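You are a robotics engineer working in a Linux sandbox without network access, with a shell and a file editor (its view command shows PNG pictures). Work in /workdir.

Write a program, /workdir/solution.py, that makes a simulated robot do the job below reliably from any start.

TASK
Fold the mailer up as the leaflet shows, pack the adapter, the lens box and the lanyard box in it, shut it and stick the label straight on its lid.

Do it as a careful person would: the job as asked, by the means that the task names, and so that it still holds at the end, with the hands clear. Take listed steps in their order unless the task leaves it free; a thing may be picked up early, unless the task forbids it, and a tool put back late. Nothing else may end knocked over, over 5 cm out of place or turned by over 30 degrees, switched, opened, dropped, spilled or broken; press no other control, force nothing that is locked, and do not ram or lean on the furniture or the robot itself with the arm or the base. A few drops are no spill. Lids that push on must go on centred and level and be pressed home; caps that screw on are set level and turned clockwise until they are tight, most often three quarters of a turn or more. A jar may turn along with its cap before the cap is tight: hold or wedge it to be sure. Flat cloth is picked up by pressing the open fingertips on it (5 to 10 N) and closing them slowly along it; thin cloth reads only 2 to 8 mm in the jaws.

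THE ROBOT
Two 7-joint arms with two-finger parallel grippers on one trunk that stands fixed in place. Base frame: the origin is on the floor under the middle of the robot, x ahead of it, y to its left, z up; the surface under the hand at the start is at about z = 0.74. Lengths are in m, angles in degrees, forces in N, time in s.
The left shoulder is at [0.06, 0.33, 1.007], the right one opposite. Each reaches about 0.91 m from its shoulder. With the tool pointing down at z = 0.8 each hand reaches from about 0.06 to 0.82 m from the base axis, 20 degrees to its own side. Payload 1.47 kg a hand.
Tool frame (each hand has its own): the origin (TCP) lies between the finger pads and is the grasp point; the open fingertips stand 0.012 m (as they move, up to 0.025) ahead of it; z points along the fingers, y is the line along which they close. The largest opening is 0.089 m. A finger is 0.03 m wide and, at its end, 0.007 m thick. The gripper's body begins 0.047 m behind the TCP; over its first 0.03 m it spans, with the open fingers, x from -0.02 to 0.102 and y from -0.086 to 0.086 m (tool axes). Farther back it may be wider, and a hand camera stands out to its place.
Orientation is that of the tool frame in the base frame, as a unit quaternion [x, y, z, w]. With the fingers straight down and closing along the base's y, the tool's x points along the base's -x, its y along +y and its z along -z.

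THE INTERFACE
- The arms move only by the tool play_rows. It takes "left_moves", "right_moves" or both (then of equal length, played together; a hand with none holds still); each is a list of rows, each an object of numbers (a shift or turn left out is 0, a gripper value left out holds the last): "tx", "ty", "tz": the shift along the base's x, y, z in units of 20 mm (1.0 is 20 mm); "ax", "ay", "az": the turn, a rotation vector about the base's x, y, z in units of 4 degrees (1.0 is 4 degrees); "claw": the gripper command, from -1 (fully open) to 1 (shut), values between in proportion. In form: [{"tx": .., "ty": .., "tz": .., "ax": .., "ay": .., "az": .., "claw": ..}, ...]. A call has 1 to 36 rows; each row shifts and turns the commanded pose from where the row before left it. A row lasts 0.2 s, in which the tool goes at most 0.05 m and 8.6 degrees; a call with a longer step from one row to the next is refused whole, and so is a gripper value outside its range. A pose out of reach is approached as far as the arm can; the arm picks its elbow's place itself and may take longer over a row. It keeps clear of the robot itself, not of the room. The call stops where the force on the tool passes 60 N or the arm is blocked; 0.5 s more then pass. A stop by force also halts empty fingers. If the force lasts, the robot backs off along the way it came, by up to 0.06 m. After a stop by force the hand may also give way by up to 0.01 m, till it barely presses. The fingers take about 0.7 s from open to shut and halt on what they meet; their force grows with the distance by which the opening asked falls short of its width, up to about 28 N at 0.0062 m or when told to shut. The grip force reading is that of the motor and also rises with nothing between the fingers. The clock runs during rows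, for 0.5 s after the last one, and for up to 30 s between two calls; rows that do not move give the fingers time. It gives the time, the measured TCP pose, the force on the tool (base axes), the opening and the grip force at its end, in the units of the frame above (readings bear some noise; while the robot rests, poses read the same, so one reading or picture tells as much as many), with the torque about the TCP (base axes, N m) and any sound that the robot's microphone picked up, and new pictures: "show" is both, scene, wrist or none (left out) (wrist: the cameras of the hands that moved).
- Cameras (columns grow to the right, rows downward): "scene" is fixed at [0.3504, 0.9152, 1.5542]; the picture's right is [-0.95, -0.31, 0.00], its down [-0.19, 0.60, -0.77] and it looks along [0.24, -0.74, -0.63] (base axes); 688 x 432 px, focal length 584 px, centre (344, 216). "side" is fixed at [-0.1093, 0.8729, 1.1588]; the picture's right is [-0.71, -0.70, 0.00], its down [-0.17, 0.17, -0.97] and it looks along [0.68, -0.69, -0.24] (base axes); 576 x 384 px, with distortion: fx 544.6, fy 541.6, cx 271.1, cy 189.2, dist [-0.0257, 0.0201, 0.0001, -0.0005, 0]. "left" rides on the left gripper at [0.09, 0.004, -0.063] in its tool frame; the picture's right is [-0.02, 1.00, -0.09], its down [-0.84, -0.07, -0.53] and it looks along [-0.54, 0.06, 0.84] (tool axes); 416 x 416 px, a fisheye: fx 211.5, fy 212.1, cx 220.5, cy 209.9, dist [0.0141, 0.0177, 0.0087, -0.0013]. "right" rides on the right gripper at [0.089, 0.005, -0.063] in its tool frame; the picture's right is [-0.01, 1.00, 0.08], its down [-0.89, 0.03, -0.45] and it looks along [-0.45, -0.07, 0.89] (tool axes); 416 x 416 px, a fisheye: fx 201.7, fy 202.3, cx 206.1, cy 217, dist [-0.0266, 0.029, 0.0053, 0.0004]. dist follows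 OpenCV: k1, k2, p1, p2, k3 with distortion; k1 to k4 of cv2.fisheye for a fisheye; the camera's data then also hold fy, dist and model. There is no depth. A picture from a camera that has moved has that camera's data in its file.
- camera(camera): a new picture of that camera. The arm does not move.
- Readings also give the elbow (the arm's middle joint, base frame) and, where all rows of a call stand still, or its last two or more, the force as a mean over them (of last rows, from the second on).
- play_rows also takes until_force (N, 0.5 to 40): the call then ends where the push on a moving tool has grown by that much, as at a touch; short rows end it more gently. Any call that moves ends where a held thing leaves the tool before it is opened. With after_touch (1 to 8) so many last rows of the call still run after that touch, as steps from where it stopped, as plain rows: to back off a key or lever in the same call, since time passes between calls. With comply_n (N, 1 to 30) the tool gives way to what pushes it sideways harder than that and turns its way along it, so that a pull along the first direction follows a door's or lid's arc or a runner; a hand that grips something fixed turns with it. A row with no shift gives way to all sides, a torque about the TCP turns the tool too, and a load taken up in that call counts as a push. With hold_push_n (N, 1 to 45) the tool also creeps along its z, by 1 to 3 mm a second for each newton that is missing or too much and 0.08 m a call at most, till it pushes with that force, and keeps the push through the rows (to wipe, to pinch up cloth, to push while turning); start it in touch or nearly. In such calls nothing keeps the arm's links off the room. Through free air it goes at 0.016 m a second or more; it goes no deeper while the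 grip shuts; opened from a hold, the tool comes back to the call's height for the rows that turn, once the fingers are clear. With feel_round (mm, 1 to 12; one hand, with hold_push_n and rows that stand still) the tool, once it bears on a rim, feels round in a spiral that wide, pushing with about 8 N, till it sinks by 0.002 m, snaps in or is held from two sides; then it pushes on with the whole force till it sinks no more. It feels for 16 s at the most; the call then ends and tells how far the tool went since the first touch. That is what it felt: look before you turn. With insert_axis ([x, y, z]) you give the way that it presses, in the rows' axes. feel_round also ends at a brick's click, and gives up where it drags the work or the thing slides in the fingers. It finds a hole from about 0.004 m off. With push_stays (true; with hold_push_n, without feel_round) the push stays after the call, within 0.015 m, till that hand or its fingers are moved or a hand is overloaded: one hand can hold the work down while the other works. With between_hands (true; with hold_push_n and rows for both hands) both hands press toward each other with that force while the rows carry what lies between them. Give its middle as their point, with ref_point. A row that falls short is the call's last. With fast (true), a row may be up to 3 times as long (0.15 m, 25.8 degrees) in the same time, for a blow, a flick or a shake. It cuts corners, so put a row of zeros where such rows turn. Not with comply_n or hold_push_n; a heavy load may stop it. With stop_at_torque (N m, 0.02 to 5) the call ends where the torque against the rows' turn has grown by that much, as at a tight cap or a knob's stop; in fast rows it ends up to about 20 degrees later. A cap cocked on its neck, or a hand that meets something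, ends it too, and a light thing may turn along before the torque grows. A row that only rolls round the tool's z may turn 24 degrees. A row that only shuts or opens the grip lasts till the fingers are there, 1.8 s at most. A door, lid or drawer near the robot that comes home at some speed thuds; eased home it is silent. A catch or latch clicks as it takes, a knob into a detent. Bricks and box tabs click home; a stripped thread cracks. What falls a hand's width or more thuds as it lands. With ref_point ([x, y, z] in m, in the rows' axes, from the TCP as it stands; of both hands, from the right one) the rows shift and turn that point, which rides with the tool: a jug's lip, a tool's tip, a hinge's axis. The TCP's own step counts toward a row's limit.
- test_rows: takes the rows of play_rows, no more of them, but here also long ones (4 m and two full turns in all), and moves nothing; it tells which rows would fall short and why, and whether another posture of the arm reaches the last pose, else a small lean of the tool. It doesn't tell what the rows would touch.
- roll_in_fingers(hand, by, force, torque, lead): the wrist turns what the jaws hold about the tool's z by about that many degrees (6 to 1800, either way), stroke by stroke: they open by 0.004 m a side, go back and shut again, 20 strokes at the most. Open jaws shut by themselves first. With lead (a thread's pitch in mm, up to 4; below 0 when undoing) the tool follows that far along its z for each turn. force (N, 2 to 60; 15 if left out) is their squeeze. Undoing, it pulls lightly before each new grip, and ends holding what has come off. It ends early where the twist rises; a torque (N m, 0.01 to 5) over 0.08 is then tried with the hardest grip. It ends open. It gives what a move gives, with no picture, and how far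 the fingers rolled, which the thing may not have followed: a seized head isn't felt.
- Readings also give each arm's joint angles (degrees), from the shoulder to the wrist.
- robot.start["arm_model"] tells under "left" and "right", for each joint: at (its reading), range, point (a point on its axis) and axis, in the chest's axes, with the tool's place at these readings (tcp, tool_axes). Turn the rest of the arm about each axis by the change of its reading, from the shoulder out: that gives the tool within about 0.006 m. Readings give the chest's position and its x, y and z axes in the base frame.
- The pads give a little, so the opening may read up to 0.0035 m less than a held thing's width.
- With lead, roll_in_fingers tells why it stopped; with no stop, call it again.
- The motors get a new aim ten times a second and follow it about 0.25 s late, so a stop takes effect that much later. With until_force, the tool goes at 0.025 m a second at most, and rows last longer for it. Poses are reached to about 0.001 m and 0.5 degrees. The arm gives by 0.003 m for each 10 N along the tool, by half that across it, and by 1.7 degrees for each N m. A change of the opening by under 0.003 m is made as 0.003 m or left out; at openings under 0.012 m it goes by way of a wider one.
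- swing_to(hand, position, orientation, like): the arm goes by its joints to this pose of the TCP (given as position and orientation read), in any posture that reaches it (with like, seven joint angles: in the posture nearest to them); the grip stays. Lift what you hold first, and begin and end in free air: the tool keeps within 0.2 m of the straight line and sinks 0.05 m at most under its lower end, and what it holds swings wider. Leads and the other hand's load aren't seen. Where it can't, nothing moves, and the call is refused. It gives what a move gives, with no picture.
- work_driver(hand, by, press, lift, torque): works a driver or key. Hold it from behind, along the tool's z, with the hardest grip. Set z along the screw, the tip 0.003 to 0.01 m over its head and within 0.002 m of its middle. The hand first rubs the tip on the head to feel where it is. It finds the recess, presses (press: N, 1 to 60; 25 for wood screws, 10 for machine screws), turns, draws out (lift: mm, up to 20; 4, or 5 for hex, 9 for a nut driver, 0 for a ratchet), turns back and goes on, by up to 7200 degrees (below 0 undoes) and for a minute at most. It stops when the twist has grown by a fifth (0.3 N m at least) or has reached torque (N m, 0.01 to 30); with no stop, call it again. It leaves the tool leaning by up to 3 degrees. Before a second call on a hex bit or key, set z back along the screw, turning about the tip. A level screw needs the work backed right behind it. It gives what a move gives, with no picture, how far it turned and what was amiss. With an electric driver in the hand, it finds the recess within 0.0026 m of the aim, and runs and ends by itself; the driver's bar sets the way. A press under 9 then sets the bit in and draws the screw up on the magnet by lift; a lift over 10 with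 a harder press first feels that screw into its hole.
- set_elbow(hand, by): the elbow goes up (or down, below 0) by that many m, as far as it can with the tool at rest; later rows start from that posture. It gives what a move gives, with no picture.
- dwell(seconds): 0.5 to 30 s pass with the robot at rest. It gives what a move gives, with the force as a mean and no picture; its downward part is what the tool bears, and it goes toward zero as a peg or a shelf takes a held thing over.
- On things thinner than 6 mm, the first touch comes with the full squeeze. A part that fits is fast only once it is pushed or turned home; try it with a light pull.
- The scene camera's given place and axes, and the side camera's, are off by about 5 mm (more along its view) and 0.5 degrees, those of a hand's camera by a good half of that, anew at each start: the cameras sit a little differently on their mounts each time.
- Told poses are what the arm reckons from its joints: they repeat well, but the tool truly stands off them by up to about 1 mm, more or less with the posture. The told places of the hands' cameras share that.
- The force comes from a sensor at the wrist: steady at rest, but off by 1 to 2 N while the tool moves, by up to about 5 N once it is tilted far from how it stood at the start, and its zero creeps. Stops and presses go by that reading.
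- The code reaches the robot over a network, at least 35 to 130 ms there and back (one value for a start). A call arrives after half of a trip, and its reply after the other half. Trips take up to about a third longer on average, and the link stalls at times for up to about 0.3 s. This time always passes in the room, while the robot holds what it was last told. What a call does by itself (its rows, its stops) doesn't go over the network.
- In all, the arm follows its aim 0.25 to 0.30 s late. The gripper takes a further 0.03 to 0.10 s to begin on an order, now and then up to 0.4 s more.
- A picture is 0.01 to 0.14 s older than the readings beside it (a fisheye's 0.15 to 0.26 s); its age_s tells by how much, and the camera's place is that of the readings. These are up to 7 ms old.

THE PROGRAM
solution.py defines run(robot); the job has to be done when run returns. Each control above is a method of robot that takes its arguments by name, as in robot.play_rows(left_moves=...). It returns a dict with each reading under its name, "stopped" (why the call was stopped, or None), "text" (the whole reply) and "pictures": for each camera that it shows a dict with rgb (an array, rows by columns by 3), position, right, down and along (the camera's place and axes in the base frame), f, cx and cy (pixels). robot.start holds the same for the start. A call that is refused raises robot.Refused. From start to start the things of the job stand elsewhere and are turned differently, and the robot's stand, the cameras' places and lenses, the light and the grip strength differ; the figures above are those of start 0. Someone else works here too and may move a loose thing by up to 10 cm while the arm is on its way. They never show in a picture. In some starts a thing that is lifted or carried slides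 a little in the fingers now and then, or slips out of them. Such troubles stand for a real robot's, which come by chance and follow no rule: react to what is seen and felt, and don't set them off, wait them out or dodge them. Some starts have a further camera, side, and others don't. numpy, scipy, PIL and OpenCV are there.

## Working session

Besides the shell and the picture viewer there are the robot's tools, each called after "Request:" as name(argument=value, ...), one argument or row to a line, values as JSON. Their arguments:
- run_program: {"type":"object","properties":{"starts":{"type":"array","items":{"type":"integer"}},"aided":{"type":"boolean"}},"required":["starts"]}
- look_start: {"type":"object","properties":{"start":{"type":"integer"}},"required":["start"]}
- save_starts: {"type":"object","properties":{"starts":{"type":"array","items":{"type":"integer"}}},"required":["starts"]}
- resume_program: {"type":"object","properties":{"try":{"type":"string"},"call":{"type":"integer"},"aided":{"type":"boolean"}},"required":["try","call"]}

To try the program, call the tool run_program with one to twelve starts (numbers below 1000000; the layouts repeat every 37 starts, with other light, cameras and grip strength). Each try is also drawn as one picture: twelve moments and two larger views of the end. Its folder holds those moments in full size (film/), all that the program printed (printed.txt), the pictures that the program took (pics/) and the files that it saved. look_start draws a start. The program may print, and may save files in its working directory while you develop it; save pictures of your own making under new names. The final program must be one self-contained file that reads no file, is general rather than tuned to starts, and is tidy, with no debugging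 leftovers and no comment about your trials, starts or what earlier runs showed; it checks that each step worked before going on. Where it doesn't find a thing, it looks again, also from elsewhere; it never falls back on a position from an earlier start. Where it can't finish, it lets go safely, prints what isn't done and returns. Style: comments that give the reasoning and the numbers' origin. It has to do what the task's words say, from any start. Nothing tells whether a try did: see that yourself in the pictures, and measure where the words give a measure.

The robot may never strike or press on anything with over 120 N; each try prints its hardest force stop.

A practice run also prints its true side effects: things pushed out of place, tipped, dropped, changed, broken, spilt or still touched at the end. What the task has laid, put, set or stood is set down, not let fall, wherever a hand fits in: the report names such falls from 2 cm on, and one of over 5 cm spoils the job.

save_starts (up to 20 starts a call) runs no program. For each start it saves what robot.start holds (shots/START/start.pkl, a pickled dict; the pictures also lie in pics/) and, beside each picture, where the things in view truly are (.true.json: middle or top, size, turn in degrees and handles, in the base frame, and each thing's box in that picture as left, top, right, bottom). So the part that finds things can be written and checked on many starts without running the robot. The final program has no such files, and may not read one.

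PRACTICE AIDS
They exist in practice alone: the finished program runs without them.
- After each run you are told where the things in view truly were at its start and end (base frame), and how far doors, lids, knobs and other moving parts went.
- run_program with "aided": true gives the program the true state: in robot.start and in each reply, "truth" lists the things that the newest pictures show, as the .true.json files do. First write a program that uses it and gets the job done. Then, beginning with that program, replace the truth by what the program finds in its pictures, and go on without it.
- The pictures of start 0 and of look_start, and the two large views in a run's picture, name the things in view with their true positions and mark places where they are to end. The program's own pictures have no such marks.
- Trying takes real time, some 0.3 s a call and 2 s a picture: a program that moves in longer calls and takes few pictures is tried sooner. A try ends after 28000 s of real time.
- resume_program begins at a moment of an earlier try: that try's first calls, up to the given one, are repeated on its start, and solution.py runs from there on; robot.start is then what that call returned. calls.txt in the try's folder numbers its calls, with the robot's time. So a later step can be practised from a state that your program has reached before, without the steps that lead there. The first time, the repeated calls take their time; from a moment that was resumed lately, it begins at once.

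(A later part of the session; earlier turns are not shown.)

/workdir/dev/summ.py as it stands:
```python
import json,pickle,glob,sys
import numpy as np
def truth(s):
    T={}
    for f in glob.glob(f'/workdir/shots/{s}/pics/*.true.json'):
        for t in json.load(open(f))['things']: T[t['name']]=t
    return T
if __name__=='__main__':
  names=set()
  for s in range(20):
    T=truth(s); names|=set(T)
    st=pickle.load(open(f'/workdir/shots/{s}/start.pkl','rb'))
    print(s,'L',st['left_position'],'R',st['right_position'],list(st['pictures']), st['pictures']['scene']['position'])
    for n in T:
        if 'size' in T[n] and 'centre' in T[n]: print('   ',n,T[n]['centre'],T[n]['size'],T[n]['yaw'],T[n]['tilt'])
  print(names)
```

```bash
cd /workdir; cat > dev/geo.py <<'E'
from summ import *
import collections
acc=collections.defaultdict(list)
for s in range(37):
    T=truth(s)
    st=pickle.load(open(f'/workdir/shots/{s}/start.pkl','rb'))
    m=T['mailer']; c=np.array(m['centre']); a=np.radians(m['yaw'])
    print(s,m['centre'],m['yaw'],'label',T.get('label',{}).get('centre'),T.get('label',{}).get('yaw'),'items',[T[n]['centre'][:2] for n in ('adapter','lens box','lanyard box')],len(st['pictures']))
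    R=np.array([[np.cos(a),np.sin(a),0],[-np.sin(a),np.cos(a),0],[0,0,1]])
    for n,t in T.items():
        if n.startswith('mailer '):
            for k in ('centre','pivot','top'):
                if k in t: acc[n,k].append(R@(np.array(t[k])-c))
            if 'handles' in t: acc[n,'h'].append(R@(np.array(t['handles'][0])-c))
            if 'axis' in t: acc[n,'axis'].append(R@np.array(t['axis']))
            if 'shut_open' in t: acc[n,'so'].append(t['shut_open']+[t['now']])
for k in sorted(acc): print(k,len(acc[k]),np.round(np.mean(acc[k],0),4),np.round(np.std(acc[k],0),4))
E
cd dev; python3 geo.py
```

```text
0 [0.585, -0.047, 0.741] -89.0 label [0.601, -0.356, 0.815] -122.0 items [[0.747, 0.438], [0.664, 0.383], [0.58, 0.317]] 4
1 [0.59, 0.006, 0.739] -81.0 label [0.653, -0.31, 0.813] -67.0 items [[0.588, 0.291], [0.515, 0.351], [0.673, 0.26]] 4
2 [0.526, -0.071, 0.748] -128.0 label [0.542, -0.425, 0.822] -84.0 items [[0.55, 0.285], [0.616, 0.309], [0.735, 0.339]] 4
3 [0.532, 0.009, 0.741] -115.0 label [0.628, -0.334, 0.815] -52.0 items [[0.497, 0.399], [0.401, 0.361], [0.597, 0.384]] 4
4 [0.542, 0.008, 0.736] -57.0 label [0.506, -0.403, 0.81] -69.0 items [[0.518, 0.325], [0.453, 0.344], [0.601, 0.266]] 4
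5 [0.529, 0.039, 0.733] -74.0 label [0.576, -0.276, 0.807] -71.0 items [[0.61, 0.472], [0.58, 0.397], [0.527, 0.328]] 4
6 [0.548, 0.008, 0.738] -80.0 label [0.668, -0.244, 0.812] -97.0 items [[0.555, 0.493], [0.531, 0.412], [0.456, 0.343]] 4
7 [0.57, -0.02, 0.736] 135.0 label [0.555, -0.272, 0.81] -109.0 items [[0.515, 0.421], [0.52, 0.325], [0.548, 0.249]] 4
8 [0.529, -0.221, 0.75] -71.0 label [0.44, -0.524, 0.824] -122.0 items [[0.579, 0.084], [0.631, 0.14], [0.707, 0.195]] 4
9 [0.531, -0.11, 0.746] -114.0 label [0.475, -0.405, 0.82] -100.0 items [[0.626, 0.218], [0.729, 0.369], [0.666, 0.29]] 4
10 [0.555, -0.043, 0.74] -120.0 label [0.499, -0.389, 0.814] -123.0 items [[0.597, 0.344], [0.658, 0.279], [0.724, 0.185]] 4
11 [0.573, 0.144, 0.735] -49.0 label [0.674, -0.142, 0.809] -67.0 items [[0.517, 0.613], [0.495, 0.54], [0.485, 0.409]] 4
12 [0.568, 0.057, 0.735] -114.0 label [0.597, -0.309, 0.809] -68.0 items [[0.603, 0.342], [0.564, 0.398], [0.504, 0.48]] 4
13 [0.535, -0.005, 0.738] -139.0 label [0.544, -0.302, 0.812] -108.0 items [[0.478, 0.363], [0.575, 0.387], [0.64, 0.428]] 4
14 [0.706, -0.222, 0.742] 121.0 label [0.589, -0.518, 0.816] -73.0 items [[0.815, 0.02], [0.72, 0.102], [0.685, 0.149]] 4
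15 [0.569, 0.14, 0.747] -38.0 label [0.549, -0.177, 0.821] -56.0 items [[0.453, 0.477], [0.537, 0.472], [0.609, 0.506]] 4
16 [0.57, -0.132, 0.738] -124.0 label [0.535, -0.432, 0.812] -92.0 items [[0.572, 0.259], [0.706, 0.129], [0.652, 0.201]] 4
17 [0.565, 0.008, 0.746] -100.0 label [0.573, -0.377, 0.82] -88.0 items [[0.46, 0.334], [0.536, 0.35], [0.66, 0.336]] 4
18 [0.541, 0.142, 0.746] -70.0 label [0.658, -0.22, 0.82] -59.0 items [[0.408, 0.453], [0.504, 0.451], [0.589, 0.424]] 4
19 [0.598, 0.042, 0.751] -133.0 label [0.554, -0.367, 0.825] -126.0 items [[0.569, 0.405], [0.661, 0.345], [0.736, 0.355]] 4
20 [0.604, -0.008, 0.743] -100.0 label [0.637, -0.339, 0.817] -108.0 items [[0.731, 0.251], [0.671, 0.314], [0.619, 0.376]] 4
21 [0.53, -0.069, 0.749] -108.0 label [0.561, -0.431, 0.823] -101.0 items [[0.722, 0.28], [0.619, 0.307], [0.524, 0.251]] 4
22 [0.606, -0.177, 0.735] -57.0 label [0.545, -0.553, 0.809] -118.0 items [[0.707, 0.088], [0.774, 0.119], [0.855, 0.114]] 4
23 [0.518, -0.135, 0.737] -97.0 label [0.489, -0.579, 0.811] -69.0 items [[0.444, 0.141], [0.545, 0.175], [0.64, 0.153]] 4
24 [0.531, -0.266, 0.747] -96.0 label [0.562, -0.487, 0.821] -112.0 items [[0.726, 0.182], [0.65, 0.165], [0.552, 0.132]] 4
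25 [0.557, 0.057, 0.732] -96.0 label [0.706, -0.307, 0.806] -41.0 items [[0.444, 0.429], [0.516, 0.383], [0.614, 0.336]] 4
26 [0.434, 0.039, 0.738] -88.0 label [0.596, -0.295, 0.812] -97.0 items [[0.622, 0.327], [0.54, 0.363], [0.467, 0.412]] 4
27 [0.594, -0.084, 0.745] -97.0 label [0.602, -0.401, 0.819] -116.0 items [[0.646, 0.363], [0.561, 0.28], [0.529, 0.18]] 4
28 [0.582, 0.119, 0.741] -82.0 label [0.655, -0.219, 0.815] -102.0 items [[0.564, 0.442], [0.543, 0.522], [0.511, 0.587]] 4
29 [0.531, -0.059, 0.742] -81.0 label [0.591, -0.362, 0.816] -103.0 items [[0.521, 0.282], [0.619, 0.26], [0.709, 0.236]] 4
30 [0.624, -0.004, 0.736] -60.0 label [0.581, -0.395, 0.81] -68.0 items [[0.677, 0.289], [0.76, 0.286], [0.569, 0.288]] 4
31 [0.469, 0.052, 0.746] -90.0 label [0.527, -0.247, 0.82] -69.0 items [[0.519, 0.421], [0.423, 0.389], [0.604, 0.48]] 4
32 [0.627, -0.078, 0.738] -67.0 label [0.655, -0.477, 0.812] -54.0 items [[0.746, 0.294], [0.741, 0.2], [0.711, 0.394]] 4
33 [0.52, 0.122, 0.75] -42.0 label [0.61, -0.292, 0.824] -93.0 items [[0.467, 0.444], [0.556, 0.436], [0.632, 0.431]] 4
34 [0.567, 0.08, 0.736] -116.0 label [0.582, -0.247, 0.81] -95.0 items [[0.698, 0.459], [0.625, 0.442], [0.538, 0.39]] 4
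35 [0.489, -0.04, 0.739] -76.0 label [0.481, -0.373, 0.813] -79.0 items [[0.519, 0.426], [0.563, 0.35], [0.586, 0.26]] 4
36 [0.601, 0.061, 0.742] -92.0 label [0.695, -0.307, 0.816] -80.0 items [[0.733, 0.328], [0.645, 0.356], [0.567, 0.387]] 4
('mailer back wall', 'axis') 23 [ 0.999 -0.     0.   ] [0.0026 0.0057 0.    ]
('mailer back wall', 'centre') 23 [-0.0001  0.0756  0.    ] [0.0006 0.0004 0.    ]
('mailer back wall', 'pivot') 23 [-0.0001  0.0464  0.    ] [0.0005 0.0004 0.    ]
('mailer back wall', 'so') 23 [90.  0.  0.] [0. 0. 0.]
('mailer front wall', 'axis') 34 [-9.991e-01 -2.000e-04  0.000e+00] [0.0027 0.0061 0.    ]
('mailer front wall', 'centre') 34 [ 0.     -0.0753  0.    ] [0.0006 0.0004 0.    ]
('mailer front wall', 'pivot') 34 [-0.     -0.0466  0.    ] [0.0004 0.0004 0.    ]
('mailer front wall', 'so') 34 [90.  0.  0.] [0. 0. 0.]
('mailer inside', 'top') 37 [0.0001 0.0039 0.0015] [0.0003 0.0004 0.0005]
('mailer left back ear', 'axis') 6 [0.0013 0.9999 0.    ] [0.0056 0.0024 0.    ]
('mailer left back ear', 'centre') 6 [-0.11    0.0742  0.    ] [0.0009 0.0007 0.    ]
('mailer left back ear', 'h') 6 [-0.1243  0.0707  0.    ] [0.0006 0.0009 0.    ]
('mailer left back ear', 'pivot') 6 [-0.0898  0.0765  0.    ] [0.0008 0.0005 0.    ]
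('mailer left back ear', 'so') 6 [90.  0.  0.] [0. 0. 0.]
('mailer left front ear', 'axis') 29 [-2.000e-04  9.991e-01  0.000e+00] [0.0064 0.0028 0.    ]
('mailer left front ear', 'centre') 29 [-0.11  -0.074  0.   ] [0.0005 0.0007 0.    ]
('mailer left front ear', 'h') 29 [-0.1246 -0.0702  0.    ] [0.0005 0.0007 0.    ]
('mailer left front ear', 'pivot') 29 [-0.09   -0.0762  0.    ] [0.0004 0.0006 0.    ]
('mailer left front ear', 'so') 29 [90.  0.  0.] [0. 0. 0.]
('mailer left inner wall', 'axis') 16 [-0.001   0.9984  0.    ] [0.0062 0.0025 0.    ]
('mailer left inner wall', 'centre') 16 [-1.863e-01 -1.000e-04  0.000e+00] [0.0005 0.001  0.    ]
('mailer left inner wall', 'h') 16 [-0.2073  0.      0.    ] [0.0003 0.0011 0.    ]
('mailer left inner wall', 'pivot') 16 [-1.58e-01 -1.00e-04  0.00e+00] [0.0004 0.0007 0.    ]
('mailer left inner wall', 'so') 16 [90.  0.  0.] [0. 0. 0.]
('mailer left lid wing', 'axis') 4 [-6.000e-04  9.983e-01  0.000e+00] [0.008  0.0024 0.    ]
('mailer left lid wing', 'centre') 4 [-0.1035  0.1488  0.    ] [0.0011 0.0009 0.    ]
('mailer left lid wing', 'h') 4 [-0.1235  0.1577  0.    ] [0.0014 0.0008 0.    ]
('mailer left lid wing', 'pivot') 4 [-0.0822  0.1477  0.    ] [0.0012 0.0007 0.    ]
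('mailer left lid wing', 'so') 4 [90.  0.  0.] [0. 0. 0.]
('mailer left outer wall', 'axis') 18 [-9.000e-04  9.997e-01  0.000e+00] [0.0058 0.0027 0.    ]
('mailer left outer wall', 'centre') 18 [-1.225e-01  1.000e-04  0.000e+00] [0.0005 0.0007 0.    ]
('mailer left outer wall', 'pivot') 18 [-0.0934  0.0001  0.    ] [0.0005 0.0006 0.    ]
('mailer left outer wall', 'so') 18 [90.  0.  0.] [0. 0. 0.]
('mailer left wall top', 'axis') 16 [-6.000e-04  9.994e-01  0.000e+00] [0.0062 0.0024 0.    ]
('mailer left wall top', 'centre') 16 [-0.1548  0.0002  0.    ] [0.0005 0.0009 0.    ]
('mailer left wall top', 'pivot') 16 [-1.514e-01  1.000e-04  0.000e+00] [0.0004 0.0008 0.    ]
('mailer left wall top', 'so') 16 [90.  0.  0.] [0. 0. 0.]
('mailer lid', 'axis') 7 [ 9.989e-01 -3.000e-04  0.000e+00] [0.0025 0.0058 0.    ]
('mailer lid', 'centre') 7 [-0.0002  0.1493  0.    ] [0.0009 0.0003 0.    ]
('mailer lid', 'pivot') 7 [-1.000e-04  1.045e-01  0.000e+00] [0.0007 0.0005 0.    ]
('mailer lid', 'so') 7 [90.  0.  0.] [0. 0. 0.]
('mailer right back ear', 'axis') 25 [ 2.000e-04 -9.991e-01  0.000e+00] [0.0061 0.0028 0.    ]
('mailer right back ear', 'centre') 25 [0.1099 0.0738 0.    ] [0.0006 0.0008 0.    ]
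('mailer right back ear', 'h') 25 [0.1243 0.0701 0.    ] [0.0006 0.0008 0.    ]
('mailer right back ear', 'pivot') 25 [0.0898 0.0761 0.    ] [0.0006 0.0008 0.    ]
('mailer right back ear', 'so') 25 [90.  0.  0.] [0. 0. 0.]
('mailer right front ear', 'axis') 36 [ 0.     -0.9992  0.    ] [0.006  0.0027 0.    ]
('mailer right front ear', 'centre') 36 [ 0.1099 -0.0741  0.    ] [0.0006 0.0006 0.    ]
('mailer right front ear', 'h') 36 [ 0.1244 -0.0704  0.    ] [0.0005 0.0008 0.    ]
('mailer right front ear', 'pivot') 36 [ 0.0898 -0.0763  0.    ] [0.0006 0.0007 0.    ]
('mailer right front ear', 'so') 36 [90.  0.  0.] [0. 0. 0.]
('mailer right inner wall', 'axis') 33 [ 1.000e-04 -9.991e-01  0.000e+00] [0.0057 0.0028 0.    ]
('mailer right inner wall', 'centre') 33 [ 1.863e-01 -1.000e-04  0.000e+00] [0.0003 0.001  0.    ]
('mailer right inner wall', 'h') 33 [ 2.072e-01 -2.000e-04  0.000e+00] [0.0003 0.0012 0.    ]
('mailer right inner wall', 'pivot') 33 [ 1.581e-01 -1.000e-04  0.000e+00] [0.0003 0.0009 0.    ]
('mailer right inner wall', 'so') 33 [90.  0.  0.] [0. 0. 0.]
('mailer right lid wing', 'axis') 12 [-0.0023 -0.999   0.    ] [0.0062 0.0026 0.    ]
('mailer right lid wing', 'centre') 12 [0.1031 0.149  0.    ] [0.001  0.0009 0.    ]
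('mailer right lid wing', 'h') 12 [0.1233 0.1576 0.    ] [0.0011 0.0009 0.    ]
('mailer right lid wing', 'pivot') 12 [0.0823 0.1476 0.    ] [0.0009 0.0008 0.    ]
('mailer right lid wing', 'so') 12 [90.  0.  0.] [0. 0. 0.]
('mailer right outer wall', 'axis') 37 [ 2.000e-04 -9.991e-01  0.000e+00] [0.0061 0.0027 0.    ]
('mailer right outer wall', 'centre') 37 [ 1.224e-01 -1.000e-04  0.000e+00] [0.0004 0.0009 0.    ]
('mailer right outer wall', 'pivot') 37 [ 0.0932 -0.0001  0.    ] [0.0004 0.0006 0.    ]
('mailer right outer wall', 'so') 37 [90.  0.  0.] [0. 0. 0.]
('mailer right wall top', 'axis') 33 [ 1.000e-04 -9.991e-01  0.000e+00] [0.0057 0.0028 0.    ]
('mailer right wall top', 'centre') 33 [ 0.1549 -0.      0.    ] [0.0004 0.001  0.    ]
('mailer right wall top', 'pivot') 33 [ 0.1512 -0.0002  0.    ] [0.0004 0.0009 0.    ]
('mailer right wall top', 'so') 33 [90.  0.  0.] [0. 0. 0.]
('mailer tuck flap', 'axis') 3 [0.999 0.001 0.   ] [0.0032 0.0062 0.    ]
('mailer tuck flap', 'centre') 3 [-0.0009  0.2198  0.    ] [0.0012 0.0002 0.    ]
('mailer tuck flap', 'h') 3 [-0.0005  0.2373  0.    ] [0.0015 0.0002 0.    ]
('mailer tuck flap', 'pivot') 3 [-0.0007  0.1944  0.    ] [0.0013 0.0004 0.    ]
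('mailer tuck flap', 'so') 3 [90.  0.  0.] [0. 0. 0.]
```

```bash
cd /workdir; python3 -c "
from PIL import Image
M=Image.new('RGB',(1800,900))
M.paste(Image.open('shots/5/pics/000_scene.png').crop((20,0,320,300)).resize((900,900),Image.LANCZOS),(0,0))
M.paste(Image.open('shots/0/pics/000_right.png').crop((20,90,340,410)).resize((900,900),Image.LANCZOS),(900,0))
M.save('tmp/a.png')
M=Image.new('RGB',(576*3,384*2))
for i,s in enumerate([0,1,2,3,6,12]): M.paste(Image.open(f'shots/{s}/pics/000_side.png'),(576*(i%3),384*(i//3)))
M.save('tmp/b.png')
"
```

```text
(no output)
```

View /workdir/tmp/a.png

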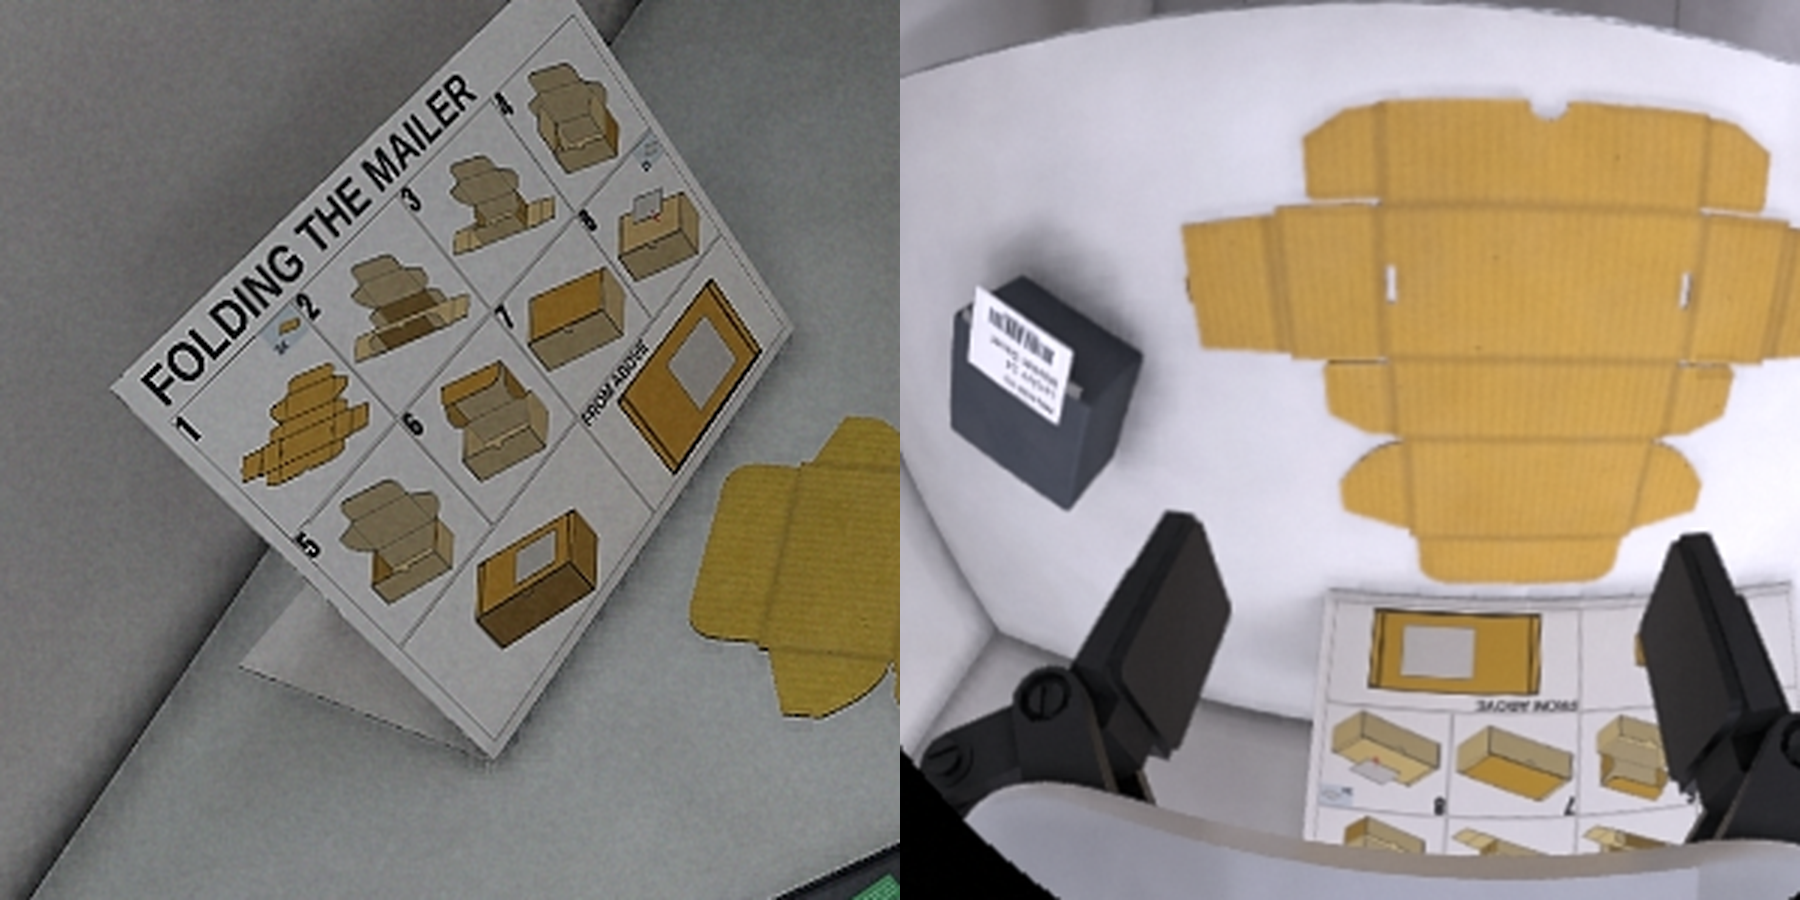

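View /workdir/tmp/b.png

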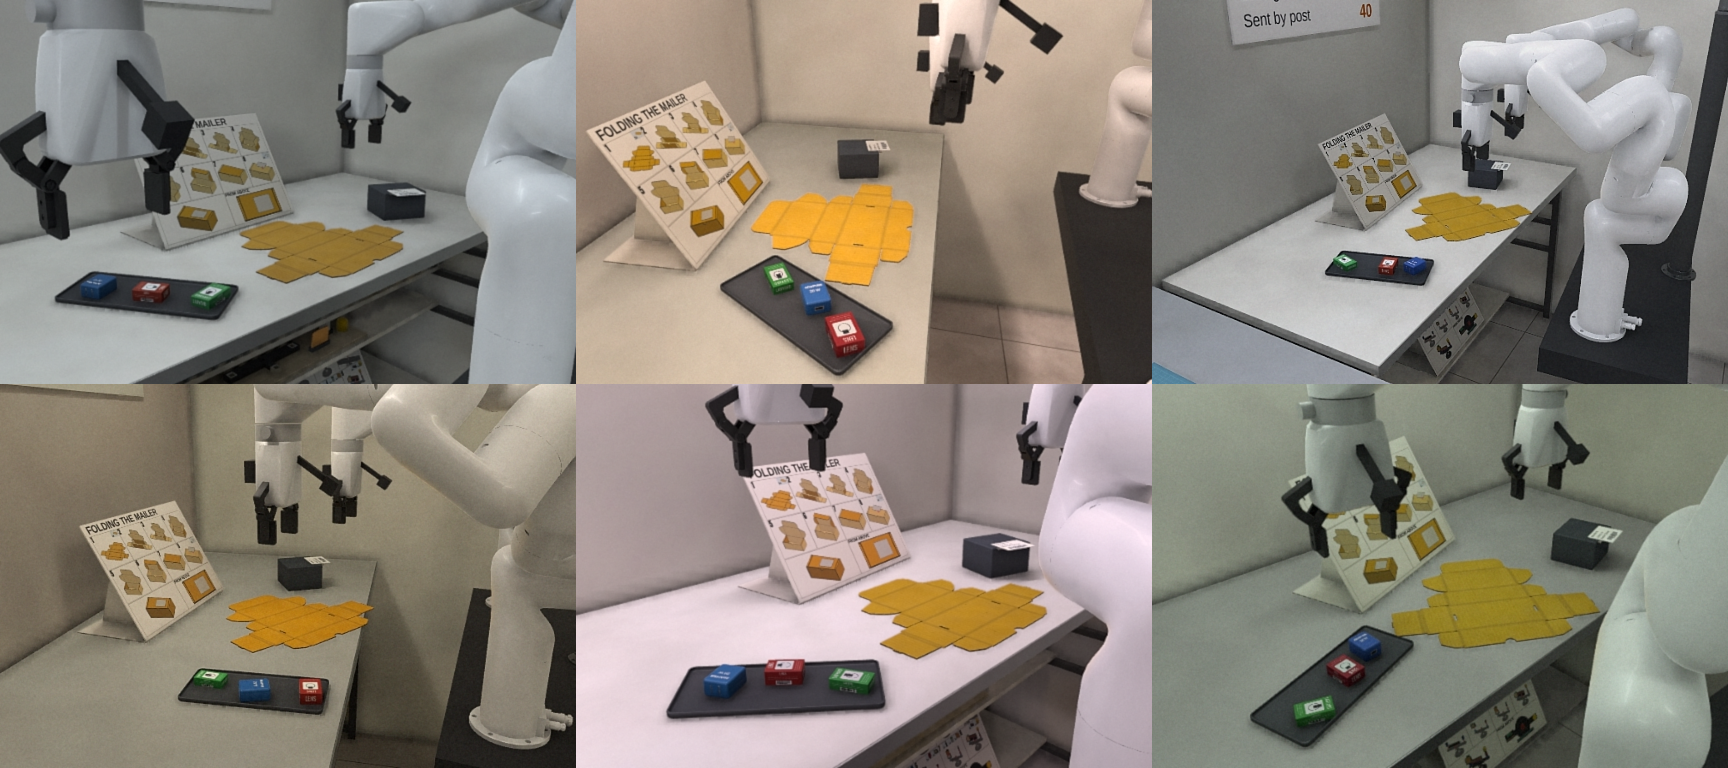

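```bash
cd /workdir/dev; cat > lib0.py <<'E'
import numpy as np, cv2, time, pickle
from scipy.spatial.transform import Rotation as Rot

def unit(v):
    v=np.asarray(v,float); return v/np.linalg.norm(v)

class Cam:
    def __init__(s,d):
        s.rgb=d.get('rgb'); s.p=np.array(d['position'],float)
        R=np.array([d['right'],d['down'],d['along']],float)
        u,_,vt=np.linalg.svd(R); s.R=u@vt
        s.f=np.array([d['f'],d.get('fy',d['f'])]); s.c=np.array([d['cx'],d['cy']])
        s.model=d.get('model'); s.k=np.array(d.get('dist',[0]*5),float)
    def project(s,P):
        q=(np.asarray(P,float)-s.p)@s.R.T
        if s.model=='fisheye':
            r=np.hypot(q[...,0],q[...,1])+1e-12; t=np.arctan2(r,q[...,2]); t2=t*t; k=s.k
            d=t*(1+t2*(k[0]+t2*(k[1]+t2*(k[2]+t2*k[3]))))
            xy=q[...,:2]*(d/r)[...,None]
        else:
            xy=q[...,:2]/np.maximum(q[...,2:],1e-6); k=s.k; x,y=xy[...,0],xy[...,1]; r2=x*x+y*y
            g=1+r2*(k[0]+r2*(k[1]+r2*k[4]))
            xy=np.stack([x*g+2*k[2]*x*y+k[3]*(r2+2*x*x),y*g+k[2]*(r2+2*y*y)+2*k[3]*x*y],-1)
        return xy*s.f+s.c
    def ray(s,px):
        px=np.asarray(px,float); xy=(px-s.c)/s.f
        if s.model=='fisheye':
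            d=np.linalg.norm(xy,axis=-1)+1e-12; t=d.copy(); k=s.k
            for _ in range(12):
                t2=t*t; t=d/(1+t2*(k[0]+t2*(k[1]+t2*(k[2]+t2*k[3]))))
            q=np.concatenate([xy*(np.sin(t)/d)[...,None],np.cos(t)[...,None]],-1)
        else:
            u=cv2.undistortPoints(xy.reshape(-1,1,2),np.eye(3),s.k).reshape(xy.shape)
            q=np.concatenate([u,np.ones(u.shape[:-1]+(1,))],-1); q/=np.linalg.norm(q,axis=-1,keepdims=True)
        return q@s.R
    def on_plane(s,px,z):
        r=s.ray(px); return s.p+r*((z-s.p[2])/r[...,2:])
    def sample(s,P):
        px=s.project(P).astype(np.float32)
        return cv2.remap(s.rgb,px[...,0],px[...,1],cv2.INTER_CUBIC)

def triang(cams,pxs):
    A=np.zeros((3,3));b=np.zeros(3)
    for c,p in zip(cams,pxs):
        r=c.ray(p);M=np.eye(3)-np.outer(r,r);A+=M;b+=M@c.p
    return np.linalg.solve(A,b)

def frame(z,y=None,x=None):
    z=unit(z)
    if y is not None:
        y=unit(np.asarray(y,float)-z*np.dot(y,z)); x=np.cross(y,z)
    else:
        x=unit(np.asarray(x,float)-z*np.dot(x,z)); y=np.cross(z,x)
    return np.column_stack([x,y,z])
def rot(axis,deg): return Rot.from_rotvec(unit(axis)*np.radians(deg)).as_matrix()
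DOWN=frame([0,0,-1],y=[0,1,0])

class Bot:
    def __init__(s,robot):
        s.r=robot; s.last=robot.start; s.n=0
    def pos(s,h): return np.array(s.last[h+'_position'],float)
    def R(s,h): return Rot.from_quat(s.last[h+'_orientation']).as_matrix()
    def F(s,h): return np.array(s.last[h+'_ft_force'],float)
    def rows(s,p0,R0,p1,R1,n,claw=None):
        d=(np.asarray(p1)-p0)/n/0.02; a=np.degrees(Rot.from_matrix(R1@R0.T).as_rotvec())/n/4
        row=dict(tx=float(d[0]),ty=float(d[1]),tz=float(d[2]),ax=float(a[0]),ay=float(a[1]),az=float(a[2]))
        if claw is not None: row['claw']=float(claw)
        return [dict(row) for _ in range(n)]
    def play(s,**kw):
        s.last=s.r.play_rows(**kw); s.n+=1
        if s.last['stopped']: print('  stopped:',s.last['stopped'])
        return s.last
    def move(s,h,p=None,R=None,claw=None,step=0.04,turn=8,nmin=1,**kw):
        p0,R0=s.pos(h),s.R(h)
        p=p0 if p is None else np.asarray(p,float); R=R0 if R is None else R
        n=int(max(nmin,np.ceil(np.linalg.norm(p-p0)/step),np.ceil(np.degrees(Rot.from_matrix(R@R0.T).magnitude())/turn)))
        rows=s.rows(p0,R0,p,R,n,claw)
        for i in range(0,n,36):
            r=s.play(**{h+'_moves':rows[i:i+36]},**kw)
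            if r['stopped']: break
        return r
    def cam(s,name):
        r=s.r.camera(camera=name); s.camreply=r; s.n+=1
        return Cam(r['pictures'][name])
E
cat > t.py <<'E'
from lib0 import *
st=pickle.load(open('/workdir/shots/0/start.pkl','rb'))
C={k:Cam(v) for k,v in st['pictures'].items()}
print(C['scene'].on_plane([[207,272],[289,160],[280,61],[494,97],[363,430]],0.74))
print(triang([C['scene'],C['side']],[[219,52],[255,113]]))
E
python3 t.py
```

```text
[[ 0.85810337  0.21621603  0.74      ]
 [ 0.85218268 -0.20027116  0.74      ]
 [ 1.09637608 -0.72792956  0.74      ]
 [ 0.40368096 -0.69104143  0.74      ]
 [ 0.46979077  0.44830034  0.74      ]]
[ 1.01403887 -0.20986127  0.99538735]
```

```bash
cd /workdir/dev; cat > e1.py <<'E'
def run(robot):
    b=Bot(robot)
    R=frame([0.85,0.25,-0.53],y=[-0.25,0.85,0])
    for p in ([0.80,-0.1,0.93],[0.83,-0.12,0.85],[0.87,-0.12,0.97],[0.86,0.0,0.97],[0.84,0.1,0.97],[0.82,0.1,0.88]):
        r=b.move('right',p,R)
        print(b.pos('right'))
        b.cam('right')
    print(r['text']); print(b.camreply.keys()); print(b.camreply['text'])
    print(r.get('truth'))
    b.move('right',[0.6,-0.05,0.92],DOWN); b.cam('right')
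    b.move('right',[0.7,-0.05,0.90],DOWN); b.cam('right')
    b.move('right',[0.65,-0.18,0.80],DOWN); b.cam('right')
    b.move('right',[0.72,-0.12,0.80],DOWN); b.cam('right')
    b.move('right',[0.6,-0.2,0.9],DOWN)
    b.move('right',[0.64,-0.36,0.88],DOWN); b.cam('right')
    b.move('right',[0.5,-0.29,0.88],rot([0,0,1],-32)@DOWN); b.cam('right')
    b.move('right',[0.5,-0.29,0.82],rot([0,0,1],-32)@rot([0,1,0],-50)@DOWN); b.cam('right')
    b.move('right',[0.5,-0.29,0.88],DOWN)
    b.move('right',[0.64,-0.25,0.88],rot([0,0,1],-110)@DOWN)
    b.move('right',[0.64,-0.25,0.78],rot([0,0,1],-110)@DOWN);b.cam('right')
    b.move('right',[0.64,-0.25,0.95],rot([0,0,1],-110)@DOWN)
    # gripper shape in the side camera
    for a,c in ((44,-1),(44,1),(134,1),(-46,-1),(-46,0),(-46,1)):
        b.move('left',[0.3,0.45,0.92],rot([0,0,1],a)@DOWN,claw=c,nmin=5); b.cam('side'); print(b.last['text'])
E
cat lib0.py e1.py > ../solution.py
```

```text
(no output)
```

Request:
run_program(
  starts=[0],
  aided=true,
)

```text
start 0: the program ran to its end; ended at 49 s after 44 calls; force stops 0; side effects: none; picture: runs/003_start0/film.png
truly, at the start (base frame, m): mailer middle [0.585, -0.047, 0.741], turned -89.0 degrees; adapter middle [0.747, 0.438, 0.756], turned 23.0 degrees; mailer inside top [0.589, -0.047, 0.743], turned -89.0 degrees; lens box middle [0.664, 0.383, 0.754], turned 123.0 degrees; lanyard box middle [0.58, 0.317, 0.752], turned 15.0 degrees; label middle [0.601, -0.356, 0.815], turned -122.0 degrees; mailer front wall middle [0.509, -0.048, 0.741], turned to 0.0 degrees (shut 90.0, open 0.0); mailer right outer wall middle [0.586, -0.169, 0.741], turned to -0.0 degrees (shut 90.0, open 0.0); mailer right front ear middle [0.512, -0.158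, 0.741], turned to -0.0 degrees (shut 90.0, open 0.0); mailer back wall middle [0.66, -0.045, 0.741], turned to -0.0 degrees (shut 90.0, open 0.0); mailer right wall top middle [0.587, -0.201, 0.741], turned to -0.0 degrees (shut 90.0, open 0.0); mailer right back ear middle [0.66, -0.155, 0.741], turned to 0.0 degrees (shut 90.0, open 0.0); mailer right inner wall middle [0.587, -0.233, 0.741], turned to -0.0 degrees (shut 90.0, open 0.0); mailer left front ear middle [0.509, 0.062, 0.741], turned to -0.0 degrees (shut 90.0, open 0.0); mailer left outer wall middle [0.583, 0.076, 0.741], turned to -0.0 degrees (shut 90.0, open 0.0); mailer lid middle [0.734, -0.044, 0.741], turned to -0.0 degrees (shut 90.0, open 0.0)
truly, at the end (base frame, m): mailer middle [0.585, -0.047, 0.741], turned -89.0 degrees; adapter middle [0.747, 0.438, 0.756], turned 23.0 degrees; mailer inside top [0.589, -0.047, 0.743], turned -89.0 degrees; lens box middle [0.664, 0.383, 0.754], turned 123.0 degrees; lanyard box middle [0.58, 0.317, 0.752], turned 15.0 degrees; label middle [0.601, -0.356, 0.815], turned -122.0 degrees; mailer right inner wall middle [0.587, -0.233, 0.741], turned to -0.0 degrees (shut 90.0, open 0.0); label feeder middle [0.646, -0.384, 0.777], turned -122.0 degrees; mailer right wall top middle [0.587, -0.201, 0.741], turned to -0.0 degrees (shut 90.0, open 0.0); mailer right back ear middle [0.66, -0.155, 0.741], turned to 0.0 degrees (shut 90.0, open 0.0); mailer right outer wall middle [0.586, -0.169, 0.741], turned to -0.0 degrees (shut 90.0, open 0.0); mailer right lid wing middle [0.735, -0.147, 0.741], turned to 0.0 degrees (shut 90.0, open 0.0); mailer right front ear middle [0.512, -0.158, 0.741], turned to -0.0 degrees (shut 90.0, open 0.0); mailer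 back wall middle [0.66, -0.045, 0.741], turned to -0.0 degrees (shut 90.0, open 0.0); mailer lid middle [0.734, -0.044, 0.741], turned to -0.0 degrees (shut 90.0, open 0.0); mailer front wall middle [0.509, -0.048, 0.741], turned to 0.0 degrees (shut 90.0, open 0.0)
truly, parts that move: mailer front wall turns from 90 (shut) to 0 (open) degrees: 0 at the start, 0 to 0 on the way, 0 at the end; mailer right outer wall turns from 90 (shut) to 0 (open) degrees: -0 at the start, -0 to -0 on the way, -0 at the end; mailer right front ear turns from 90 (shut) to 0 (open) degrees: -0 at the start, -0 to -0 on the way, -0 at the end; mailer back wall turns from 90 (shut) to 0 (open) degrees: -0 at the start, -0 to -0 on the way, -0 at the end; mailer right wall top turns from 90 (shut) to 0 (open) degrees: -0 at the start, -0 to -0 on the way, -0 at the end; mailer right back ear turns from 90 (shut) to 0 (open) degrees: 0 at the start, 0 to 0 on the way, 0 at the end; mailer right inner wall turns from 90 (shut) to 0 (open) degrees: -0 at the start, -0 to -0 on the way, -0 at the end; mailer left front ear turns from 90 (shut) to 0 (open) degrees: -0 at the start, -0 to -0 on the way, -0 at the end
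: [-0.0001, -0.0002, 1.0069]
chest axes: [[1.0, 0.0, 0.0], [0.0, 1.0, 0.0], [0.0, 0.0, 1.0]]
clock: 45.3
left_position: [0.2998, 0.4505, 0.9205]
left_orientation: [0.393, 0.92, -0.002, 0.0]
left_ft_force: [-0.2, -0.3, 0.2]
left_ft_torque: [0.06, -0.02, 0.01]
left_gripper_width: 0.0888
left_grasp_force: 0.1
left_joint angles: [-100.9, -79.9, 55.4, 152.5, 54.5, 96.1, 55.2]
left_elbow: [0.156, 0.06, 1.088]
right_position: [0.6396, -0.2501, 0.95]
right_orientation: [0.821, 0.571, -0.001, -0.001]
right_ft_force: [-0.4, 0.1, 0.0]
right_ft_torque: [-0.02, -0.05, 0.0]
right_gripper_width: 0.0888
right_grasp_force: 0.1
right_joint angles: [-12.7, 25.1, 25.6, 89.1, -11.3, 68.4, -54.8]
right_elbow: [0.2282, -0.3451, 1.2521]
left joints allow a turn about the tool's z of: [350.0, -130.0]
chest position: [-0.0002, -0.0002, 1.0069]
chest axes: [[1.0, 0.0, 0.0001], [0.0, 1.0, 0.0], [-0.0001, 0.0, 1.0]]
clock: 46.9
left_position: [0.2999, 0.4506, 0.9205]
left_orientation: [0.391, 0.921, -0.002, 0.0]
left_ft_force: [-0.2, -0.1, -0.1]
left_ft_torque: [0.03, -0.04, 0.0]
left_gripper_width: 0.0448
left_grasp_force: 0.0
left_joint angles: [-100.9, -79.9, 55.4, 152.5, 54.5, 96.1, 55.5]
left_elbow: [0.156, 0.06, 1.088]
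right_position: [0.6396, -0.2501, 0.95]
right_orientation: [0.821, 0.571, 0.0, 0.0]
right_ft_force: [-0.3, 0.0, -0.1]
right_ft_torque: [-0.01, -0.05, -0.01]
right_gripper_width: 0.0888
right_grasp_force: 0.1
right_joint angles: [-12.7, 25.0, 25.6, 89.2, -11.3, 68.4, -54.8]
right_elbow: [0.2282, -0.3451, 1.2521]
left joints allow a turn about the tool's z of: [350.0, -130.0]
chest position: [-0.0001, -0.0002, 1.0069]
chest axes: [[1.0, 0.0, 0.0], [0.0, 1.0, 0.0], [0.0, 0.0, 1.0]]
clock: 49.0
left_position: [0.3004, 0.4497, 0.9195]
left_orientation: [0.391, 0.921, -0.001, -0.001]
left_ft_force: [-0.1, 0.2, 0.0]
left_ft_torque: [-0.02, -0.02, 0.0]
left_gripper_width: 0.0
left_grasp_force: 21.6
left_joint angles: [-100.6, -80.1, 55.6, 152.7, 54.7, 96.0, 55.8]
left_elbow: [0.155, 0.059, 1.087]
right_position: [0.6396, -0.2501, 0.95]
right_orientation: [0.821, 0.571, 0.0, 0.0]
right_ft_force: [-0.4, 0.1, -0.2]
right_ft_torque: [-0.01, -0.05, -0.01]
right_gripper_width: 0.0888
right_grasp_force: 0.1
right_joint angles: [-12.7, 25.0, 25.6, 89.2, -11.3, 68.4, -54.8]
right_elbow: [0.2282, -0.3451, 1.2521]
left joints allow a turn about the tool's z of: [350.0, -130.0]
chest position: [-0.0001, -0.0002, 1.0069]
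chest axes: [[1.0, 0.0, 0.0], [0.0, 1.0, 0.0], [0.0, 0.0, 1.0]]
```

```bash
cd /workdir; ls runs/003_start0 runs/003_start0/*/; head -60 runs/003_start0/printed.txt | cut -c1-1500; head -20 runs/003_start0/calls.txt | cut -c1-200
cat > dev/t.py <<'E'
from lib0 import *
import glob,json
from PIL import Image
def load(f):
    d=json.load(open(f[:-4]+'.json')); d['rgb']=np.array(Image.open(f).convert('RGB')); return Cam(d)
fs=sorted(glob.glob('/workdir/runs/003_start0/pics/*right.png'))
fs=[f for f in fs if '000_' not in f]
A=np.array([0.858,0.216,0.74]);B=np.array([0.852,-0.2,0.74]);C=np.array([1.014,-0.205,0.995])
u,v=np.meshgrid(np.linspace(-0.05,1.05,1650),np.linspace(1.05,-0.05,1180))
P=A+u[...,None]*(B-A)+v[...,None]*(C-B)
best=np.full(u.shape,9.);out=np.zeros(u.shape+(3,),np.uint8)
for f in fs[:6]:
    c=load(f);d=np.linalg.norm(P-c.p,axis=-1);px=c.project(P)
    d[(px[...,1]>265)&((px[...,0]<145)|(px[...,0]>280))]=9; d[px[...,1]>370]=9
    m=d<best;best[m]=d[m];out[m]=c.sample(P)[m]
Image.fromarray(out).save('/workdir/tmp/a.png')
E
cd dev; python3 t.py
```

```text
runs/003_start0:
calls.txt
film
film.png
pics
printed.txt
solution.py

runs/003_start0/film/:
00_0s.png
01_6s.png
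02_6s.png
03_11s.png
04_18s.png
05_24s.png
06_24s.png
07_32s.png
08_39s.png
09_45s.png
10_45s.png
11_49s.png

runs/003_start0/pics/:
000_left.json
000_left.png
000_right.json
000_right.png
000_scene.json
000_scene.png
000_side.json
000_side.png
002_right.json
002_right.png
004_right.json
004_right.png
007_right.json
007_right.png
009_right.json
009_right.png
011_right.json
011_right.png
013_right.json
013_right.png
016_right.json
016_right.png
018_right.json
018_right.png
021_right.json
021_right.png
023_right.json
023_right.png
026_right.json
026_right.png
029_right.json
029_right.png
031_right.json
031_right.png
036_right.json
036_right.png
039_side.json
039_side.png
042_side.json
042_side.png
044_side.json
044_side.png
047_side.json
047_side.png
049_side.json
049_side.png
051_side.json
051_side.png
[ 0.8003 -0.1001  0.9306]
[ 0.8295 -0.1194  0.8496]
[ 0.8693 -0.12    0.969 ]
[ 0.8611 -0.0013  0.9711]
[0.8398 0.1005 0.9694]
[0.8196 0.1001 0.8805]
clock: 11.3
left_position: [0.3094, 0.6426, 1.0281]
left_orientation: [0.0, 1.0, -0.001, 0.0]
left_ft_force: [0.2, 0.1, 0.0]
left_ft_torque: [0.0, 0.03, 0.0]
left_gripper_width: 0.0888
left_grasp_force: 0.0
left_joint angles: [-38.0, -15.5, -11.9, 122.5, -3.2, 72.7, 131.5]
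left_elbow: [0.0312, 0.3212, 1.303]
right_position: [0.8196, 0.1001, 0.8805]
right_orientation: [-0.124, 0.861, 0.071, 0.488]
right_ft_force: [-0.4, 0.3, -0.4]
right_ft_torque: [-0.01, -0.05, -0.06]
right_gripper_width: 0.0888
right_grasp_force: 0.0
right_joint angles: [23.4, 70.8, 12.2, 44.4, -74.0, 15.9, -111.0]
right_elbow: [0.325, -0.203, 1.055]
right joints allow a turn about the tool's z of: [350.0, -60.0]
chest position: [-0.0001, -0.0002, 1.0069]
chest axes: [[1.0, 0.0, 0.0], [0.0, 1.0, 0.0], [0.0, 0.0, 1.0]]
dict_keys(['stopped', 'text', 'taken', 'truth', 'pictures'])
taken
[{'name': 'mailer', 'centre': [0.585, -0.047, 0.741], 'size': [0.186, 0.093, 0.003], 'yaw': -89.0, 'tilt': 0, 'foot_top_z': [0.74, 0.743]}, {'name': 'adapter', 'centre': [0.747, 0.438, 0.756], 'size': [0.041, 0.054, 0.025], 'yaw': 23.0, 'tilt': 0, 'foot_top_z': [0.744, 0.769]}, {'name': 'mailer inside', 'top': [0.589, -0.047, 0.743], 'size': [0.142, 0.066], 'yaw': -89.0}, {'name': 'lens box', 'centre': [0.664, 0.383, 0.754], 'size': [0.038, 0.055, 0.021], 'yaw': 123.0, 'tilt': 0, 'foot_top_z': [0.744, 0.764]}, {'name': 'lanyard box', 'centre': [0.58, 0.317, 0.752], 'size': [0.038, 0.066, 0.018], 'yaw': 15.0, 'tilt': 0, 'foot_top_z': [0.744, 0.761]}, {'name': 'label', 'centre': [0.601, -0.356, 0.815], 'size': [0.08, 0.06, 0.0], 'yaw': -122.0, 'tilt': 0, 'foot_top_z': [0.815, 0.816]}, {'name': 'mailer leaflet', 'centre': [0.946, 0.012, 0.872], 'size': [0.42, 0.193, 0.265], 'yaw': -90.0, 'tilt': 0, 'foot_top_z': [0.74, 1.005]}, {'name': 'mailer left lid wing', 'centre': [0.732, 0.059, 0.741], 'handles': [[0.74, 0.079, 0.741]], 'moves': 'turns', 'axis': [1.0, 0.02, 0.0], 'pivot': [0.731, 0.038, 0.741], 'now': 0.0, 'shut_open': [90.0, 0.0]}, {'name': 'mailer tuck flap', 'centre': [0.804, -0.043, 0.741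], 'handles': [[0.822, -0.043, 0.741]], 'moves': 'turns', 'axis': [0.02, -1.0, 0.0], 'pivot': [0.779, -0.044, 0.741], 'now': -0.0, 'shut_open': [90.0, 0.0]}, {'name': 'mailer left back ear', 'centre': [0.657, 0.065, 0.741], 'handles': [[0.653, 0.079, 0.741]], 'moves': 'turns', 'axis':
clock: 36.5
left_position: [0.2999, 0.45, 0.9199]
left_orientation: [-0.375, 0.927, 0.001, 0.001]
left_ft_force: [0.5, -0.2, 0.3]
left_ft_torque: [0.03, 0.07, 0.0]
left_gripper_width: 0.0888
left_grasp_force: 0.0
left_joint angles: [-62.0, -46.2, 32.8, 157.4, 25.2, 65.9, 175.3]
left_elbow: [0.0, 0.1572, 1.2419]
right_position: [0.6395, -0.2498, 0.9499]
right_orientation: [0.82, 0.572, 0.0, 0.0]
right_ft_force: [0.1, -0.1, 0.3]
right_ft_torque: [0.01, 0.02, 0.0]
right_gripper_width: 0.0888
right_grasp_force: 0.0
right_joint angles: [-12.7, 25.0, 25.6, 89.2, -11.3, 68.4, -54.8]
right_elbow: [0.2279, -0.3441, 1.252]
left joints allow a turn about the tool's z of: [360.0, -40.0]
chest position: [-0.0001, -0.0003, 1.0069]
chest axes: [[1.0, 0.0, 0.0], [0.0, 1.0, 0.0001], [0.0, -0.0001, 1.0]]
clock: 38.8
left_position: [0.3004, 0.4499, 0.92]
left_orientation: [-0.375, 0.927, 0.0, 0.0]
left_ft_force: [-0.1, 0.0, 0.0]
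left_ft_torque: [0.02, -0.01, 0.0]
left_gripper_width: 0.0
left_grasp_force: 22.3
left_joint angles: [-69.8, -50.0, 39.2, 156.7, 31.2, 69.1, 169.8]
left_elbow: [0.023, 0.1331, 1.2268]
right_position: [0.6396, -0.25, 0.9499]
right_orientation: [0.82, 0.572, -0.001, -0.001]
1 2.5 s play_rows
2 2.6 s camera
3 4.6 s play_rows
4 4.6 s camera
5 6.3 s play_rows
6 6.4 s camera
7 8.6 s play_rows
8 8.6 s camera
9 9.9 s play_rows
10 10.0 s camera
11 11.3 s play_rows
12 11.4 s camera
13 14.3 s play_rows
14 14.4 s camera
15 15.9 s play_rows
16 16.0 s camera
17 17.8 s play_rows
18 17.8 s camera
19 19.0 s play_rows
20 19.0 s camera
```

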